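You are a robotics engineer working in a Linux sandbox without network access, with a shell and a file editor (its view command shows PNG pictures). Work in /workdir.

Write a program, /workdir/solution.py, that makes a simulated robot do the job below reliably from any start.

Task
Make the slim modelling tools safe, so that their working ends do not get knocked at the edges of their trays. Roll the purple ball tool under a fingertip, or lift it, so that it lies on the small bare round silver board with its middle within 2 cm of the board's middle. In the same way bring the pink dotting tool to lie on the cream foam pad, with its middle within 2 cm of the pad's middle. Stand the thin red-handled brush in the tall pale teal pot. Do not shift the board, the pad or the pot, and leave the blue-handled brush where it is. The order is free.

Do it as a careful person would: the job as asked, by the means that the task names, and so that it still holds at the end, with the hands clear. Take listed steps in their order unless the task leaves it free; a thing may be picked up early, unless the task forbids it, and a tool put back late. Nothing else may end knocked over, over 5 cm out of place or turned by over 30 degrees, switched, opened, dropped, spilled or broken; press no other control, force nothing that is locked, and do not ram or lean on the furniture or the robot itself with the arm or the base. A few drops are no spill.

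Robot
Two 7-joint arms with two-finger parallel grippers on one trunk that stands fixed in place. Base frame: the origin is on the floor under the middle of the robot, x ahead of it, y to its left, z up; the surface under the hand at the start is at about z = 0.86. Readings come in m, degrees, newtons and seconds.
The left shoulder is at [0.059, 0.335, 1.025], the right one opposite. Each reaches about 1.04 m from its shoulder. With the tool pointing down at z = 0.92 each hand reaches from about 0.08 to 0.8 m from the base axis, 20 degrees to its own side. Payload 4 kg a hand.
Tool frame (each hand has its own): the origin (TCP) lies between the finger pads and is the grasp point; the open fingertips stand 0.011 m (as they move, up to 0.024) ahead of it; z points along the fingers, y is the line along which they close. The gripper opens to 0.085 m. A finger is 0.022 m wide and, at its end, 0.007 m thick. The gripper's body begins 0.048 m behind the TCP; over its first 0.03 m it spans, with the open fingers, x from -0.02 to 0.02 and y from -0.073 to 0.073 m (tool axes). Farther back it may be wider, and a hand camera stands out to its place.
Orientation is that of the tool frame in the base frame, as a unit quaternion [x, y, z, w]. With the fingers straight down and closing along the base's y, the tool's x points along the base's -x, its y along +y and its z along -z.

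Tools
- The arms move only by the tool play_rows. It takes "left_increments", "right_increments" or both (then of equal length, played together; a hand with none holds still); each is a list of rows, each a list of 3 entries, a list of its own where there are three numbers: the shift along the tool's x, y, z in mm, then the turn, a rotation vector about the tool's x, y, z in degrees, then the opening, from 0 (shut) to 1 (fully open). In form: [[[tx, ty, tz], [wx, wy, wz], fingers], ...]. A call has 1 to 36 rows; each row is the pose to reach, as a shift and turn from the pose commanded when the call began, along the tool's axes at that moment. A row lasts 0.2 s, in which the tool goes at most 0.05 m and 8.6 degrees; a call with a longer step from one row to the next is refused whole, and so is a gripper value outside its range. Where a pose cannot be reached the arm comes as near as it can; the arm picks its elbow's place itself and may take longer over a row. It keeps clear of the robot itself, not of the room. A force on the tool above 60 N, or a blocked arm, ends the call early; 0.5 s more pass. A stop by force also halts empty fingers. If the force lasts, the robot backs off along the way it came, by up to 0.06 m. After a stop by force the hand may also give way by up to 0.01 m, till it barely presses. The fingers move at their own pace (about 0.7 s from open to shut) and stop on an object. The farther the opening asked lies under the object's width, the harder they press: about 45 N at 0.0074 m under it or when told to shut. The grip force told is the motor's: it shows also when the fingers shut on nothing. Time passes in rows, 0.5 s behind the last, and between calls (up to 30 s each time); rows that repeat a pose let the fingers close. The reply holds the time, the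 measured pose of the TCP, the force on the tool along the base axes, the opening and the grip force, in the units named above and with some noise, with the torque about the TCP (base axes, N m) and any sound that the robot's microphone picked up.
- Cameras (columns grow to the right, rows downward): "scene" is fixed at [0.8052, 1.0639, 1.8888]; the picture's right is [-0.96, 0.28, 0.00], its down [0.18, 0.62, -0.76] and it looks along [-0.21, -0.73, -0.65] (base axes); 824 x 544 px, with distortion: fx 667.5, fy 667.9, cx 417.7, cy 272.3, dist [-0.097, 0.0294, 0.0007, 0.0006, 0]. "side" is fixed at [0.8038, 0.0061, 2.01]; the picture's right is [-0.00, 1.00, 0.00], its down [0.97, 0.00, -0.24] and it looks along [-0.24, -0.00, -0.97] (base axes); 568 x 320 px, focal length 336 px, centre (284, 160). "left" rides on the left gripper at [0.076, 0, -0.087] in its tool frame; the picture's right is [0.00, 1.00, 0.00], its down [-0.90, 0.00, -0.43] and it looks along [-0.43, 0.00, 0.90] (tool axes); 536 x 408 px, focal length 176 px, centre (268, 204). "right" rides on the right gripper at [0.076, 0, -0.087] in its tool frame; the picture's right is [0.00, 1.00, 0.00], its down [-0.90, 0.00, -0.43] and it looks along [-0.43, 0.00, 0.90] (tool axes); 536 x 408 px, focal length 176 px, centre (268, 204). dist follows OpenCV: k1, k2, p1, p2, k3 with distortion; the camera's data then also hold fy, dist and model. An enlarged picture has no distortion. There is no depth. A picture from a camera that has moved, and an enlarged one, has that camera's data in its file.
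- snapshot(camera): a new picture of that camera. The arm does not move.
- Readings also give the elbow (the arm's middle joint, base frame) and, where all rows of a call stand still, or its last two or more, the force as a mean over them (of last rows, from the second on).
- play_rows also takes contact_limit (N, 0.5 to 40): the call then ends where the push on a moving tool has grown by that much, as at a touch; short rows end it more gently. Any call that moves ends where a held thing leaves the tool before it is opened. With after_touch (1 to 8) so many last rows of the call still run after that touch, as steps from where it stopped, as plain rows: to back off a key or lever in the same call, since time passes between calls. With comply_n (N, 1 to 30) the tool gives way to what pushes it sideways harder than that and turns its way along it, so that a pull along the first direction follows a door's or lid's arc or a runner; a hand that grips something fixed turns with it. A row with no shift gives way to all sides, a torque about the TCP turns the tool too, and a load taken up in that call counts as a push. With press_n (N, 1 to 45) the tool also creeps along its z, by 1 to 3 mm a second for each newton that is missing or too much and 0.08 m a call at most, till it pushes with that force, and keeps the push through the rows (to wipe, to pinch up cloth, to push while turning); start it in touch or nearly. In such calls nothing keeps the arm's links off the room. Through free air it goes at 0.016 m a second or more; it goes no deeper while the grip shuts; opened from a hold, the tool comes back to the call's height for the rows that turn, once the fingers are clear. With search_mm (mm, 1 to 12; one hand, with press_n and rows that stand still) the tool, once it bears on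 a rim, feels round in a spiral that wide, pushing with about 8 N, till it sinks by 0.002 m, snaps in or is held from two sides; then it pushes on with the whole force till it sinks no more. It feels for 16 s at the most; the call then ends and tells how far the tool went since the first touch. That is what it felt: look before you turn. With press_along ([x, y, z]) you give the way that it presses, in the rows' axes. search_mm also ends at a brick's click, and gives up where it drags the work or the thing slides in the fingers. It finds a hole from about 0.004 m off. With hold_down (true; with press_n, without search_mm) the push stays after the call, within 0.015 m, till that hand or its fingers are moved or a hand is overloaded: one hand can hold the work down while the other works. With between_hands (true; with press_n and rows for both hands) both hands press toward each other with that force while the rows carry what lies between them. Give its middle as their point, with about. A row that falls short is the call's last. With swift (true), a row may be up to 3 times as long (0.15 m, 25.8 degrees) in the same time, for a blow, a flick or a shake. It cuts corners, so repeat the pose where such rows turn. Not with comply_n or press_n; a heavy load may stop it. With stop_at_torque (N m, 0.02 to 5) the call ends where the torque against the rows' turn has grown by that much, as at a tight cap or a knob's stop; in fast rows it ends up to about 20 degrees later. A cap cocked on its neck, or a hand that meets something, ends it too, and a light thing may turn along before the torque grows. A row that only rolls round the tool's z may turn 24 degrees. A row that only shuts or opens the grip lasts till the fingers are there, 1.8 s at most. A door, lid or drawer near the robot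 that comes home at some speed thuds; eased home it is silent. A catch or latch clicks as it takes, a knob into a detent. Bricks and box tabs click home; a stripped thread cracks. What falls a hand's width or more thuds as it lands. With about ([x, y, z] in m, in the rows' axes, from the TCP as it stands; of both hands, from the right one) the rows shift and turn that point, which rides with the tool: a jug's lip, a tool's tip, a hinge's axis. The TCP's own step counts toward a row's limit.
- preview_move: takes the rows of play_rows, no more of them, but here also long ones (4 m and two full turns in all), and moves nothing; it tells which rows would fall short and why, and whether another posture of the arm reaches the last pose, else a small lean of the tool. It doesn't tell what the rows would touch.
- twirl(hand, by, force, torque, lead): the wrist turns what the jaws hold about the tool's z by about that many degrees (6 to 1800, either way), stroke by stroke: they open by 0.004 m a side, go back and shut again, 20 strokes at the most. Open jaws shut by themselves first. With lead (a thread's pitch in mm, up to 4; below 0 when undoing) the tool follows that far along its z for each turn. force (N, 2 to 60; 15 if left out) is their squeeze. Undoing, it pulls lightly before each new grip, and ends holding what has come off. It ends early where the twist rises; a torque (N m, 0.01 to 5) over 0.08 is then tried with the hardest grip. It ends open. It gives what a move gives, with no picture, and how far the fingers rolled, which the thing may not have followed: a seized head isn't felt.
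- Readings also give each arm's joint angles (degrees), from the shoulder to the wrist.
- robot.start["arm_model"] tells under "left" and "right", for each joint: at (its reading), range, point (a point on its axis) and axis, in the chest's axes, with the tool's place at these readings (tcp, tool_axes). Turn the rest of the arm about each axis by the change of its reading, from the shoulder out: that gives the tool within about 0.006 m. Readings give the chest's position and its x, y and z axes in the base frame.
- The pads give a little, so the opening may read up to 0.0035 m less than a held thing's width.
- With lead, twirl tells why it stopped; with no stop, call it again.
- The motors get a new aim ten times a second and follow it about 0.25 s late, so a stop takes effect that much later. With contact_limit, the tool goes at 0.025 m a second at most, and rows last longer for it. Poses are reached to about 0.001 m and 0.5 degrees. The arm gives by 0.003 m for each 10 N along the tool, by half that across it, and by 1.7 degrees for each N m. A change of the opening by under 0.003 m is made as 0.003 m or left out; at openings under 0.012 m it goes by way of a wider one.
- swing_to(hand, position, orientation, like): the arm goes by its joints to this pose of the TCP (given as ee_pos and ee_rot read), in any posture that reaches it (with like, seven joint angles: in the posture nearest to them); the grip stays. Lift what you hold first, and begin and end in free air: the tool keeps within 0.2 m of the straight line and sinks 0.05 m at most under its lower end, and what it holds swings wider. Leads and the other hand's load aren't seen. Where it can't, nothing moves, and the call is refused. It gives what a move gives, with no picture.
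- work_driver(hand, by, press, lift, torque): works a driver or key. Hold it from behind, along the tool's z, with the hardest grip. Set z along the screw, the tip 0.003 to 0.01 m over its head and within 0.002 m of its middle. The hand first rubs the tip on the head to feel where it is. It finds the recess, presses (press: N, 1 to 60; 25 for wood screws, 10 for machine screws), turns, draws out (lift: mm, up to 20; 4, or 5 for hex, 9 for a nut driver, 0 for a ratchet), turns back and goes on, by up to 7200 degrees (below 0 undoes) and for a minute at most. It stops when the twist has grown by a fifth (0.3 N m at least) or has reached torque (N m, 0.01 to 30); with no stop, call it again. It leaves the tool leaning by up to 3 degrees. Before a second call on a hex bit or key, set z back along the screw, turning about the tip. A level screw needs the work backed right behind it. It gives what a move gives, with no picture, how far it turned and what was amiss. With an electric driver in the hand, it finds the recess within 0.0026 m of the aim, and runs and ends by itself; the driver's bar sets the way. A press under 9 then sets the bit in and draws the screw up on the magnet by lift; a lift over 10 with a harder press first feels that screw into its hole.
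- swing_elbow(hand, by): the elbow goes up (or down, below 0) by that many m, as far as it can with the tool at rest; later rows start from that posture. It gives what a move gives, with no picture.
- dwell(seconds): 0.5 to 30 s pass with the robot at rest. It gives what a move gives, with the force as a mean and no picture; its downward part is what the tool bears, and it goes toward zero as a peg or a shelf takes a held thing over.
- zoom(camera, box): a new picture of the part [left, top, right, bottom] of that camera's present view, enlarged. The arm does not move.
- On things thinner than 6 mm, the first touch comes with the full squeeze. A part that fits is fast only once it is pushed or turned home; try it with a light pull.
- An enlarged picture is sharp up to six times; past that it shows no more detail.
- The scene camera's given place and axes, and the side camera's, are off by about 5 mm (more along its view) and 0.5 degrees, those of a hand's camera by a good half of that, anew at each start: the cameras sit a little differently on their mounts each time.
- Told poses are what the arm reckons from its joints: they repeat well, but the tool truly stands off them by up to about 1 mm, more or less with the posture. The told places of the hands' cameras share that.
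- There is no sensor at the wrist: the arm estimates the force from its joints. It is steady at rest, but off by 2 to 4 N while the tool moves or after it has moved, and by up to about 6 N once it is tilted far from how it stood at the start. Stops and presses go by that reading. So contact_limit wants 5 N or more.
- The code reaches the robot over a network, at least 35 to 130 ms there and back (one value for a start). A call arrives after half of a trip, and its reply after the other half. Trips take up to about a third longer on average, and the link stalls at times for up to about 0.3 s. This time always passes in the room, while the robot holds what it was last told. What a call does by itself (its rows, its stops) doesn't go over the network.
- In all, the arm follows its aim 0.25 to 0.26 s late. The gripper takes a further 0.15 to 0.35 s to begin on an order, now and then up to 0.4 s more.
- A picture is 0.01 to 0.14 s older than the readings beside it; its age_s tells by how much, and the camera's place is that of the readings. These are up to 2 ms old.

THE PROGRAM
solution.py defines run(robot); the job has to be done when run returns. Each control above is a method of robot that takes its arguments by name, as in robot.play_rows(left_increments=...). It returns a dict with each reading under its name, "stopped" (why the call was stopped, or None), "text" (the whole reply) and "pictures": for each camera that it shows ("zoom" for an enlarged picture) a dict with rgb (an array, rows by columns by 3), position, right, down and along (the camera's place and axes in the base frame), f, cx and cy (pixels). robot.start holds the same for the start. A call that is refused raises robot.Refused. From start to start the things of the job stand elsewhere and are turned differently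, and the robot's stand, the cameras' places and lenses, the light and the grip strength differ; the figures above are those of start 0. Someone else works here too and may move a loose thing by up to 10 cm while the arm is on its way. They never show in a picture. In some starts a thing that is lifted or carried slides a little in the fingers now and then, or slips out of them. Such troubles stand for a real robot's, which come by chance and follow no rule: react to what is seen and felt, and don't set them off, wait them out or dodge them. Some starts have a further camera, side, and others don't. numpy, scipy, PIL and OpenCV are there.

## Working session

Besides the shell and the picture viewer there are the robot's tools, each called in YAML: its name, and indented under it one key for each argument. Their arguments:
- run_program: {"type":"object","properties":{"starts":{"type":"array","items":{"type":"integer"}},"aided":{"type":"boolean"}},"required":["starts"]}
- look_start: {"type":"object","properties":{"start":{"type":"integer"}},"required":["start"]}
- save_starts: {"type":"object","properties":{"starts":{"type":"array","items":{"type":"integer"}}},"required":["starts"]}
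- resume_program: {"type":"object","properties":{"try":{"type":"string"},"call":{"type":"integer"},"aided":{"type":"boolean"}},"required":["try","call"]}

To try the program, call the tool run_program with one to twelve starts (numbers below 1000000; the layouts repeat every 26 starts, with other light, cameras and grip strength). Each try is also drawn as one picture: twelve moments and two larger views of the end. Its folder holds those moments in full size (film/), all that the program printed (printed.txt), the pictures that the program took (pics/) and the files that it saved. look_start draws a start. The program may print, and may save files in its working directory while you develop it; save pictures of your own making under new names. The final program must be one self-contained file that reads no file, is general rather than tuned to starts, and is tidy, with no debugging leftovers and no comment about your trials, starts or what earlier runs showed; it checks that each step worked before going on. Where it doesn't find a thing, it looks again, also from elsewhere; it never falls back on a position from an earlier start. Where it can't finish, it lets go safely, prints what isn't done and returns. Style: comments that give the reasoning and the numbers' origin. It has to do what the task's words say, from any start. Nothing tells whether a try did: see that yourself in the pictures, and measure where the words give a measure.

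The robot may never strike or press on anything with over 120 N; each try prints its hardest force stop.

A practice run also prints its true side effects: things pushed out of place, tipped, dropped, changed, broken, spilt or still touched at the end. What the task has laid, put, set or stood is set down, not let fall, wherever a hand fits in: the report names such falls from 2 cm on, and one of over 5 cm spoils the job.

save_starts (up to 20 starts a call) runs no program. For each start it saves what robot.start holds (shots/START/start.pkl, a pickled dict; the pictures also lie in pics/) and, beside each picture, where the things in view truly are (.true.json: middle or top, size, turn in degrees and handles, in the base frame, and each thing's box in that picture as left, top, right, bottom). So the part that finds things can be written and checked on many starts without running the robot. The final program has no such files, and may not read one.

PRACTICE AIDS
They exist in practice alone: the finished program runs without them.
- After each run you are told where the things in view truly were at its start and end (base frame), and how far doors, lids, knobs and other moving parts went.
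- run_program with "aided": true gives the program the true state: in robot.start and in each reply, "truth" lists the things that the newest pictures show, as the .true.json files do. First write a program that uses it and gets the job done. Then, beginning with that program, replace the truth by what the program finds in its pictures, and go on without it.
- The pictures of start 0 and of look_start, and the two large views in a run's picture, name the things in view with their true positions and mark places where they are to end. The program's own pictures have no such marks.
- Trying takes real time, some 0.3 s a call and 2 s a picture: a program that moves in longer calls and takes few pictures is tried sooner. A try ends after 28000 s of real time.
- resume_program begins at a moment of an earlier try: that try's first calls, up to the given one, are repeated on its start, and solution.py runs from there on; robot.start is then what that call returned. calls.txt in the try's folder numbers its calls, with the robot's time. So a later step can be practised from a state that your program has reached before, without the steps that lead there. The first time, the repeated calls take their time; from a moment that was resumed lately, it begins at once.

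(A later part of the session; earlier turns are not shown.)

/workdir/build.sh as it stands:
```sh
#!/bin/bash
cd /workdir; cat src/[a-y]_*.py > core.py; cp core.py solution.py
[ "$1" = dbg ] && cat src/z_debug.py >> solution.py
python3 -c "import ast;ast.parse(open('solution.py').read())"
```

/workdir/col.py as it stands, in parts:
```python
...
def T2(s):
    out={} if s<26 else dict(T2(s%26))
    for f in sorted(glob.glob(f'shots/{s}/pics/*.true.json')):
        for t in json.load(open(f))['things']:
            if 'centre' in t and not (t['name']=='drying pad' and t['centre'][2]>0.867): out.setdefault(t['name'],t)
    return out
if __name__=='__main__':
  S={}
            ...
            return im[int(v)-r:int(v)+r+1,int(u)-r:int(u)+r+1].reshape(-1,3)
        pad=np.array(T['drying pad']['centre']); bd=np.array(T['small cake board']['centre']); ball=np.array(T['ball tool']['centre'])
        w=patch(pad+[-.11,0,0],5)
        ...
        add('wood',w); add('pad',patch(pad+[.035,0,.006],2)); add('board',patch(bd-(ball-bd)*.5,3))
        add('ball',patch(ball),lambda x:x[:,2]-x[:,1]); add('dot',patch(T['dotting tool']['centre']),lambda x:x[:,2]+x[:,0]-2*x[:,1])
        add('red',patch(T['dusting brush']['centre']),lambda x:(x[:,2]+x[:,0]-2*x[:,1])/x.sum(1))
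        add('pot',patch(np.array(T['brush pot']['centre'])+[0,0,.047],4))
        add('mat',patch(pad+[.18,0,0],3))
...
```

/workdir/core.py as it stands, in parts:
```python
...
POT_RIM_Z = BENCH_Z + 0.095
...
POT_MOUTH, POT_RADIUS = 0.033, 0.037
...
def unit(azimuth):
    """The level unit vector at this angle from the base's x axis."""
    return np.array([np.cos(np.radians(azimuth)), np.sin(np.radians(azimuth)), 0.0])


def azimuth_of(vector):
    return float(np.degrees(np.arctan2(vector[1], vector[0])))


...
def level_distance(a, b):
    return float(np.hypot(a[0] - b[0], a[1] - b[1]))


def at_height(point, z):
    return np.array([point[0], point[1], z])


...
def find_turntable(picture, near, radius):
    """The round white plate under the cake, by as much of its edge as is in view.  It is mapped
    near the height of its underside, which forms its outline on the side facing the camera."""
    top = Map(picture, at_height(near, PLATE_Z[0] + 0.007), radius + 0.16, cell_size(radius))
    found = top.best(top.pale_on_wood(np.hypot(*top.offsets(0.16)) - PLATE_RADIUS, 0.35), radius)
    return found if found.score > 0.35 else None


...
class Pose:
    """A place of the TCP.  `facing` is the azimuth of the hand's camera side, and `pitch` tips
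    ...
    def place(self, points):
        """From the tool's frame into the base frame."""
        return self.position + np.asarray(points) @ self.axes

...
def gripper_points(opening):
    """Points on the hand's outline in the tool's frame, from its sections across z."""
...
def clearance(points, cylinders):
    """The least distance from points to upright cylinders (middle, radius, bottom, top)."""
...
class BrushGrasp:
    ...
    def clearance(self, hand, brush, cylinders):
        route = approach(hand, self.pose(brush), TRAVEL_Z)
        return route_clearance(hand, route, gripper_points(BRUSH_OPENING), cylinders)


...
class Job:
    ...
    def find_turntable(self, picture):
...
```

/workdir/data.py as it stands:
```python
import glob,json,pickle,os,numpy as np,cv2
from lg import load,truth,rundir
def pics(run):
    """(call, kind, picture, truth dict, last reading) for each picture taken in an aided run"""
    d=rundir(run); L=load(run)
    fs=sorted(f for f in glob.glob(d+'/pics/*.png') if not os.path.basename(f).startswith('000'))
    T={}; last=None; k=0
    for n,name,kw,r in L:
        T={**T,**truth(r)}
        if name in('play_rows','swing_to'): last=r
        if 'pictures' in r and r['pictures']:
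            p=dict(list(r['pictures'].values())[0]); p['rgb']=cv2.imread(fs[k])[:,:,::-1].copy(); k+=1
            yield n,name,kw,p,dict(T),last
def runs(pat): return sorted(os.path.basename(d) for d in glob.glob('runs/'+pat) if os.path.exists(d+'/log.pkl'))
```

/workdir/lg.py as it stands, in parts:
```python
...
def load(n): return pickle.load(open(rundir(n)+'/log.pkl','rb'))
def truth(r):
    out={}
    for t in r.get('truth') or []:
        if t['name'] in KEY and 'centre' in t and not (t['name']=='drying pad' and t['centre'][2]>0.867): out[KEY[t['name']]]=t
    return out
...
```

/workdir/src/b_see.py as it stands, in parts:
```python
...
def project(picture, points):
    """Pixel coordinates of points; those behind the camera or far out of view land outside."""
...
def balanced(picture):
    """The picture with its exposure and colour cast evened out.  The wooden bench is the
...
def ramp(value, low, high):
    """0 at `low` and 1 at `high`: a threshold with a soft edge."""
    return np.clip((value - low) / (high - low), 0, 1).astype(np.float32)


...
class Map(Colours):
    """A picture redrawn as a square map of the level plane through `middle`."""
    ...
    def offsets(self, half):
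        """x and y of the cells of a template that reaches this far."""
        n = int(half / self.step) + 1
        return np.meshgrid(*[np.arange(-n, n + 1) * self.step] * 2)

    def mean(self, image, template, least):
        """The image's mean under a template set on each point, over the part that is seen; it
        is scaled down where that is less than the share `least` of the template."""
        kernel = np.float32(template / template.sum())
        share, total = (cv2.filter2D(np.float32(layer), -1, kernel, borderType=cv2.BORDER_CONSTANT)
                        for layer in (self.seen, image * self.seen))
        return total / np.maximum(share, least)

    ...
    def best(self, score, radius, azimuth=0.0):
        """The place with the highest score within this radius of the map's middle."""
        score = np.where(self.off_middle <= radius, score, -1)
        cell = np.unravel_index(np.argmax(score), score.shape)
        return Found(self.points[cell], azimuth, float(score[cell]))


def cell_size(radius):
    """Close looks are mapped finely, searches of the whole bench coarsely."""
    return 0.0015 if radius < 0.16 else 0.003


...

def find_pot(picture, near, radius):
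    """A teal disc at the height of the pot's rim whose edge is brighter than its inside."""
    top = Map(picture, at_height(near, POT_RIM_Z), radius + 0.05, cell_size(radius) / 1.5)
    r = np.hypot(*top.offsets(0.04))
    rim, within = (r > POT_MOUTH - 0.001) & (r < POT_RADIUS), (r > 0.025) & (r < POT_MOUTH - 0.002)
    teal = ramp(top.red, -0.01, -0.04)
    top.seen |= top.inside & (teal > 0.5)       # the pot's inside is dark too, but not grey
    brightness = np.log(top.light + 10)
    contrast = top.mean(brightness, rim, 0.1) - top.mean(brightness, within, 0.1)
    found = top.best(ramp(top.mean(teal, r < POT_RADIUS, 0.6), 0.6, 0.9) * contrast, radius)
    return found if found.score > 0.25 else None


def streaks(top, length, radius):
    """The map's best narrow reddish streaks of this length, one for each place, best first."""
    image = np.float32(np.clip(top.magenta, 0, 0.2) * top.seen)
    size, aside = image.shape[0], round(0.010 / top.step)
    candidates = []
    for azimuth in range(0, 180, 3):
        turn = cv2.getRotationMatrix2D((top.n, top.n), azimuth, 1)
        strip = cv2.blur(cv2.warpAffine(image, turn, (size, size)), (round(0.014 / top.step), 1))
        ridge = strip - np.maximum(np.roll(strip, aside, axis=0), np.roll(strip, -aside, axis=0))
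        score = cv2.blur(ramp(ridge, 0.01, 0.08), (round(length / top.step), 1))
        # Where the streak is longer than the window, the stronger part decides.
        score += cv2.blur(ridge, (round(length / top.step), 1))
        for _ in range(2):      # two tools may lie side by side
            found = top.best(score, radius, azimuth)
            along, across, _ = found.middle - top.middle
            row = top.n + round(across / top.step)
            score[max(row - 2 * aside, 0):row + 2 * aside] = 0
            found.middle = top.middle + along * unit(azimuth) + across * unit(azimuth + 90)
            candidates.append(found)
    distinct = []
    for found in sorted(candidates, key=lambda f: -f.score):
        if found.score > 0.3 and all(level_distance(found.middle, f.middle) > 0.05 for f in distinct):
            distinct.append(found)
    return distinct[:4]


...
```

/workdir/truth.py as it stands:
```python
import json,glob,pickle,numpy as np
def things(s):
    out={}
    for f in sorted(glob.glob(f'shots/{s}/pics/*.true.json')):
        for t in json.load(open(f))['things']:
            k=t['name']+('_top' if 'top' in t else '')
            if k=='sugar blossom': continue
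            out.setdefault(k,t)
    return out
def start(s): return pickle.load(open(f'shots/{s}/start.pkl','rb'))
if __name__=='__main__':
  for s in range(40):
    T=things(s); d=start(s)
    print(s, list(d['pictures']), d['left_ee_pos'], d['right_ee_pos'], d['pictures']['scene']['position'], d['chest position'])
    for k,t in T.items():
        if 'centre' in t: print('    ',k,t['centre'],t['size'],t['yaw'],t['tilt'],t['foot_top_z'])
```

View /tmp/z.png

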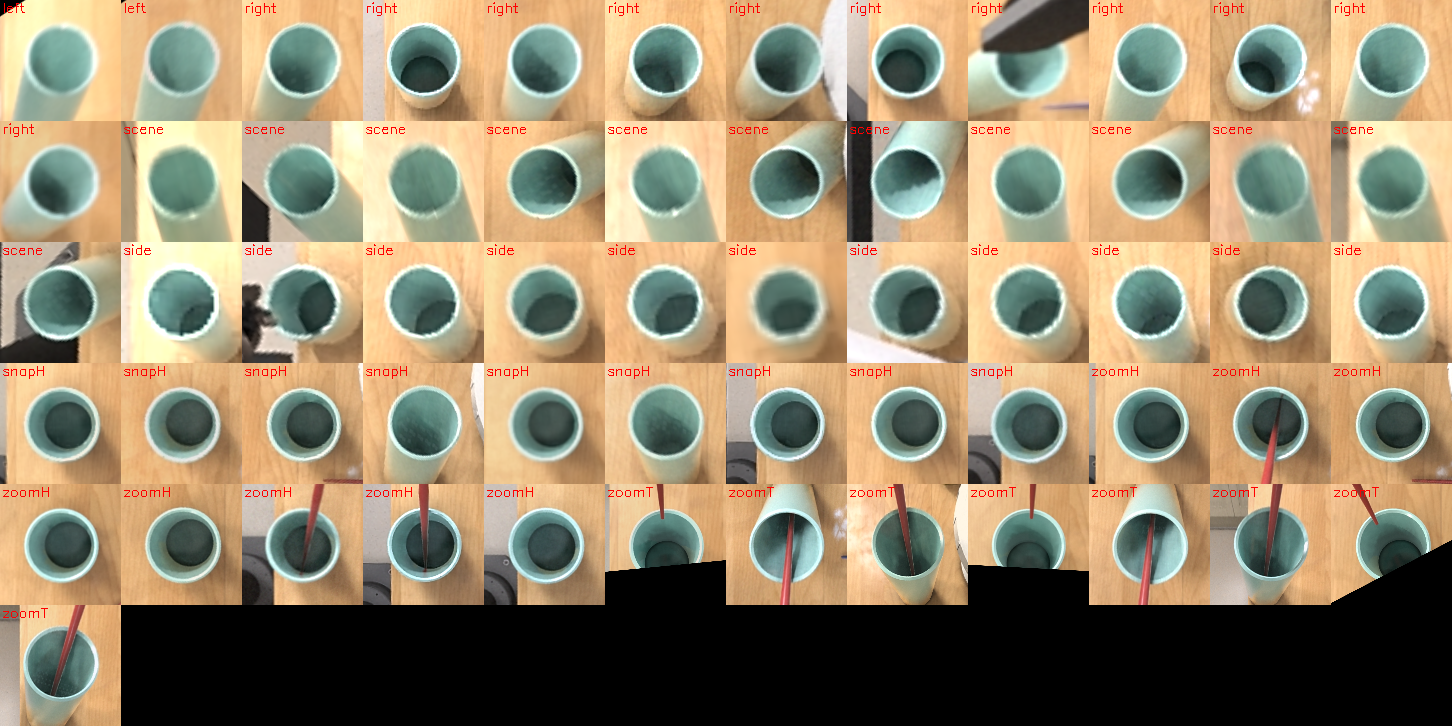

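```bash
cd /workdir && python3 - <<'E'
import re
s=open('src/b_see.py').read()
a=s.index('def find_pot('); b=s.index('def streaks(')
s=s[:a]+'''def find_pot(picture, near, radius):
    """A greyish teal disc at the height of the pot's rim, with a bright edge all round."""
    top = Map(picture, at_height(near, POT_RIM_Z), radius + 0.05, cell_size(radius) / 1.5)
    r = np.hypot(*top.offsets(0.04))
    rim, within = (r > POT_MOUTH - 0.001) & (r < POT_RADIUS), (r > 0.025) & (r < POT_MOUTH - 0.002)
    teal = ramp(top.red, -0.02, -0.045) * ramp(top.red, -0.20, -0.15)
    top.seen |= top.inside & (teal > 0.5)       # the pot's inside is dark too, but not grey
    brightness = np.log(top.light + 10)
    contrast = top.mean(brightness, rim, 0.1) - top.mean(brightness, within, 0.1)
    found = top.best(ramp(top.mean(teal, r < POT_MOUTH - 0.002, 0.6), 0.5, 0.8)
                     * ramp(top.mean(ramp(top.light, 100, 140), rim, 0.6), 0.5, 0.8) * contrast, radius)
    return found if found.score > 0.15 else None


'''+s[b:]
open('src/b_see.py','w').write(s)
E
./build.sh dbg
cat > t_all.py <<'E'
import sys,core as c,numpy as np,cv2,pickle
from data import *
from col import T2
from truth import start
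from multiprocessing import Pool
cv2.setNumThreads(1)
NM={'ball':'ball tool','dot':'dotting tool','brush':'dusting brush','board':'small cake board','pad':'drying pad','pot':'brush pot'}
TH={'ball':c.BALL,'dot':c.DOTTER,'brush':c.RED_BRUSH,'board':c.BOARD,'pad':c.PAD,'pot':c.POT,'tt':c.TURNTABLE}
def test(tag,cam,p,T,T0,keys):
    out=[]; p=c.balanced(p)
    for k in keys:
        if k=='tt': mid=np.array(T0['drying pad']['centre'])+[.255,-.465,0]
        else:
            t=T.get(k) or T0[NM[k]]; mid=np.array(t['centre'])-(0.03*c.unit(t['yaw']) if k=='brush' else 0)
            if k in('ball','dot','brush') and mid[2]>.88: continue
        u=c.project(p,c.at_height(mid,TH[k].z)); vis=bool((u>10).all() and (u<np.array(p['rgb'].shape[1::-1])-10).all())
        f=TH[k].find(p,np.array([.55,-.1,0]),.65)
        out.append((tag,cam,k,vis,None if f is None else (c.level_distance(f.middle,mid),f.score,f.middle[:2].round(2).tolist())))
    return out
def one(j):
    keys=sys.argv[1].split(',')
    if isinstance(j,int): return sum((test(j,cam,p,{},T2(j),keys) for cam,p in start(j)['pictures'].items()),[])
    s=int(j.split('start')[1])%26
    return sum((test(f'{j}:{n}',name[:4]+('' if kw['camera'] in('left','right') else kw['camera']),p,T,T2(s),keys) for n,name,kw,p,T,last in pics(j)),[])
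if __name__=='__main__':
    jobs=list(range(int(sys.argv[2])))+(runs(sys.argv[3]) if len(sys.argv)>3 else [])
    R=sum(Pool(2).map(one,jobs,1),[]); pickle.dump(R,open('/tmp/R.pkl','wb'))
    for k in sys.argv[1].split(','):
        for cam in sorted({r[1] for r in R}):
            X=[r for r in R if r[2]==k and r[1]==cam]; ok=[r[4] for r in X if r[4] and r[4][0]<.04]; bad=[r for r in X if r[4] and r[4][0]>=.04]
            q=lambda a,d:np.percentile(a,[0,5,50,95,100]).round(d).tolist() if len(a) else []
            print(k,cam,'n',len(X),'vis',sum(r[3] for r in X),'ok',len(ok),'score',q([o[1] for o in ok],2)[:3],'err',q([o[0]*1000 for o in ok],0)[2:],'bad',len(bad),[(r[0],round(r[4][1],2),r[4][2]) for r in sorted(bad,key=lambda r:-r[4][1])[:3]])
E
export OMP_NUM_THREADS=1; time python3 t_all.py pot,tt 52 '00[78]*'
```

```text
pot left n 52 vis 12 ok 16 score [0.19, 0.24, 0.39] err [6.0, 11.0, 15.0] bad 0 []
pot right n 52 vis 52 ok 48 score [0.21, 0.35, 0.55] err [3.0, 7.0, 10.0] bad 3 [(50, 0.23, [0.61, -0.71]), (2, 0.18, [0.67, -0.6]), (18, 0.16, [0.65, -0.7])]
pot scene n 52 vis 52 ok 52 score [0.32, 0.37, 0.54] err [10.0, 30.0, 39.0] bad 0 []
pot side n 52 vis 52 ok 50 score [0.26, 0.52, 0.71] err [5.0, 10.0, 14.0] bad 0 []
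pot snap n 50 vis 49 ok 44 score [0.2, 0.5, 0.63] err [3.0, 6.0, 9.0] bad 3 [('008_start8:65', 0.3, [0.7, -0.65]), ('008_start8:47', 0.27, [0.69, -0.65]), ('008_start4:48', 0.16, [0.61, -0.51])]
pot snapscene n 1 vis 1 ok 1 score [0.72, 0.72, 0.72] err [14.0, 14.0, 14.0] bad 0 []
pot snapside n 2 vis 2 ok 2 score [0.63, 0.66, 0.88] err [3.0, 3.0, 3.0] bad 0 []
pot zoom n 235 vis 78 ok 81 score [0.38, 0.44, 0.65] err [3.0, 6.0, 20.0] bad 0 []
tt left n 52 vis 26 ok 7 score [0.36, 0.37, 0.4] err [12.0, 30.0, 35.0] bad 8 [(1, 0.46, [0.65, -0.49]), (36, 0.44, [0.88, 0.45]), (46, 0.43, [0.61, -0.48])]
tt right n 52 vis 52 ok 40 score [0.45, 0.47, 0.54] err [4.0, 8.0, 11.0] bad 10 [(0, 0.56, [0.69, 0.52]), (14, 0.56, [0.67, 0.45]), (37, 0.53, [0.64, 0.47])]
tt scene n 52 vis 37 ok 48 score [0.36, 0.43, 0.63] err [9.0, 27.0, 34.0] bad 1 [(32, 0.4, [0.7, -0.48])]
tt side n 52 vis 41 ok 50 score [0.46, 0.67, 0.86] err [6.0, 11.0, 15.0] bad 0 []
tt snap n 50 vis 13 ok 24 score [0.36, 0.43, 0.62] err [5.0, 8.0, 8.0] bad 1 [('008_start2:53', 0.39, [0.68, -0.06])]
tt snapscene n 1 vis 1 ok 1 score [0.95, 0.95, 0.95] err [13.0, 13.0, 13.0] bad 0 []
tt snapside n 2 vis 1 ok 2 score [0.65, 0.66, 0.7] err [6.0, 7.0, 7.0] bad 0 []
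tt zoom n 235 vis 8 ok 31 score [0.41, 0.46, 0.86] err [5.0, 8.0, 10.0] bad 4 [('008_start2:74', 0.43, [0.83, -0.41]), ('008_start5:15', 0.39, [0.5, 0.17]), ('008_start2:46', 0.37, [0.53, -0.06])]
real	6m55.473s
user	13m11.689s
sys	0m23.425s
```

```bash
cd /workdir && cat > t_tt.py <<'E'
import sys,core as c,numpy as np
from data import *
from col import T2
for run in runs(sys.argv[1]):
    s=int(run.split('start')[1])%26; tt=np.array(T2(s)['drying pad']['centre'])+[.255,-.465,0]
    out=''
    for n,name,kw,p,T,last in pics(run):
        if kw['camera']!='right' or 'brush' not in T: continue
        b=np.array(T['brush']['centre'])
        if c.level_distance(b,tt)>.26 or c.level_distance(b,p['position'])>.13: continue
        f=c.find_turntable(c.balanced(p),tt,0.05)
        rad=c.unit(c.azimuth_of(b-tt)); tan=np.cross(c.UP,rad)
        out+=f' {n}{name[0]}{"H" if last["right_ee_pos"][2]>1.05 else "L"}:'+('-' if f is None else f'{(f.middle-tt)@rad*1000:.0f},{(f.middle-tt)@tan*1000:.0f}({f.score:.2f})')
    print(run,out)
E
python3 t_tt.py '00[78]*'; python3 - <<'E'
import os; os.chdir('/workdir'); import sys; sys.path.insert(0,'.')
from lg import *
from scipy.spatial.transform import Rotation as R
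import core as c
L=load('008_start1')
for n in (52,53,54):
    r=L[n-1][3]; x,y,z=R.from_quat(r['right_ee_rot']).as_matrix().T
    P=c.Pose(np.array(r['right_ee_pos']),c.azimuth_of(y)+90,np.degrees(np.arctan2(x[2],-z[2])))
    tt=np.array([.705,-.535,0]); print(P, c.clearance(P.place(c.gripper_points(r['right_width'])),[(tt,.138,*c.PLATE_Z)]))
E
```

```text
007_start0  6zH:-8,-1(0.94) 51zH:-8,-3(0.93) 52sH:-8,-3(0.55) 56zL:-
008_start1  46zH:-2,-3(0.92) 47sH:-2,-3(0.51) 51zL:- 85zL:- 91zH:-5,0(0.74)
008_start10  46zH:-3,0(0.82) 47sH:-4,2(0.80) 51zL:-
008_start11  6zH:-3,-2(0.96) 51zH:-3,-2(0.86) 52sH:-3,1(0.67) 56zL:- 65zH:-2,-4(0.91) 66sH:-2,-4(0.89) 68zH:-3,-2(0.85) 69sH:-2,-1(0.66) 73zL:- 103zH:-3,-0(0.68) 106zL:-2,-8(0.47) 112zH:-4,-1(0.98)
008_start12  47zH:-3,0(0.88) 48sH:-3,2(0.63) 52zL:-
008_start2 
008_start3  47zH:-5,-3(0.95) 48sH:-4,0(0.69) 52zL:-
008_start4  47zH:-3,0(0.84) 48sH:-2,3(0.55) 52zL:-
008_start5  46zH:-3,1(0.90) 47sH:-1,0(0.56) 51zL:-
008_start6  46zH:-3,2(0.81) 47sH:-3,2(0.60) 51zL:-
008_start7  56zH:-5,4(0.86) 57sH:-5,4(0.86)
008_start8  46zH:-6,5(0.97) 47sH:-6,5(0.61) 51zL:- 64zH:-5,6(0.96) 65sH:-5,7(0.67) 69zL:- 85zH:2,1(0.58) 86sH:2,1(0.95) 90zL:-
008_start9  5zH:-4,0(0.92) 50zH:-5,-1(0.93) 51sH:-5,-1(0.54) 55zL:-
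Pose(position=array([ 0.6418, -0.3661,  0.9105]), facing=-0.019928965983467606, pitch=np.float64(20.035888568866145)) 0.004856188998355306
Pose(position=array([ 0.6511, -0.3631,  0.89  ]), facing=0.1459191434598779, pitch=np.float64(20.03524356137302)) -0.002497982882514793
Pose(position=array([ 0.6509, -0.3648,  0.8876]), facing=0.07321305761884389, pitch=np.float64(19.922876325413352)) -0.00115503371182743
```

```bash
cd /workdir && cat > ev.py <<'E'
"""events in aided runs: in-hand slides, slips, things moved by themselves"""
import sys,numpy as np
from lg import *
from data import runs
from scipy.spatial.transform import Rotation as R
for run in runs(sys.argv[1]):
    L=load(run); last={}; held=None; out=[]; first={}
    for n,name,kw,r in L:
        T=truth(r)
        if name in('play_rows','swing_to'):
            side=kw.get('hand') or ('left' if 'left_increments' in kw else 'right')
            p=np.array(r[side+'_ee_pos']); Q=R.from_quat(r[side+'_ee_rot']); w=r[side+'_width']
            shut=name=='play_rows' and kw[side+'_increments'][-1][2]==0 or (name=='swing_to' and held)
            was=held
            if shut and w>0.002:
                k=held[0] if held else min((k for k in('ball','dot','brush') if k in T),key=lambda k:np.linalg.norm(T[k]['centre']-p))
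                if k in T:
                    loc=Q.inv().apply(T[k]['centre']-p)*1000
                    if held and np.linalg.norm(loc-held[1])>2.6: out.append(f'{n}:{k} slid {np.round(loc-held[1]).astype(int)} w{held[2]}->{w} z{T[k]["foot_top_z"]}')
                    if not held or np.linalg.norm(loc-held[1])>2.6: held=(k,loc,w)
            else:
                if held and shut: out.append(f'{n}:{held[0]} SLIP at z{p[2]:.2f} t{r["time_s"]}')
                held=None
            if r.get('stopped') and 'left the tool' not in r['stopped']: out.append(f'{n}:STOP {r["stopped"][:60]}')
        for k,t in T.items():
            cpos=np.array(t['centre'])
            if k in last and not(held and held[0]==k) and not(was and was[0]==k):
                d=np.linalg.norm(cpos-last[k][0])*1000
                if d>(1.5 if k in('board','pad','pot','blue') else 7): out.append(f'{n}:{k} MOVED {np.round((cpos-last[k][0])*1000).astype(int)} yaw{last[k][1]}->{t["yaw"]} t{r.get("time_s")} hand{np.round(p,2)}')
            last[k]=(cpos,t['yaw'])
    print(run,'; '.join(out))
E
python3 ev.py '00[78]*'
```

```text
007_start0 
008_start1 56:brush SLIP at z0.92 t112.0; 80:brush slid [-3  1 -1] w0.0093->0.0087 z[0.985, 1.192]
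008_start10 77:brush slid [-2  0 -1] w0.0092->0.0092 z[1.082, 1.094]
008_start11 22:board MOVED [0 3 0] yaw-4.0->-4.0 t48.4 hand[0.5  0.35 0.9 ]; 60:brush SLIP at z0.92 t110.7
008_start12 18:board MOVED [6 1 0] yaw-78.0->-78.0 t43.0 hand[0.41 0.34 0.9 ]; 31:pad MOVED [6 0 0] yaw-90.0->-90.0 t69.4 hand[ 0.41 -0.02  0.9 ]
008_start2 11:board MOVED [2 3 0] yaw-27.0->-27.0 t33.1 hand[0.6 0.3 0.9]; 16:board MOVED [-1 -2  0] yaw-27.0->-27.0 t40.3 hand[0.58 0.26 0.9 ]
008_start3 76:brush slid [-2  0  3] w0.0091->0.0091 z[1.067, 1.102]
008_start4 81:brush slid [-3  0 -1] w0.0092->0.0092 z[0.94, 1.146]
008_start5 17:board MOVED [0 2 0] yaw10.0->10.0 t39.5 hand[0.56 0.2  0.9 ]
008_start6 
008_start7 
008_start8 56:brush SLIP at z1.03 t110.3
008_start9 21:board MOVED [-2 -3  0] yaw-39.0->-39.0 t51.2 hand[0.51 0.25 0.9 ]
```

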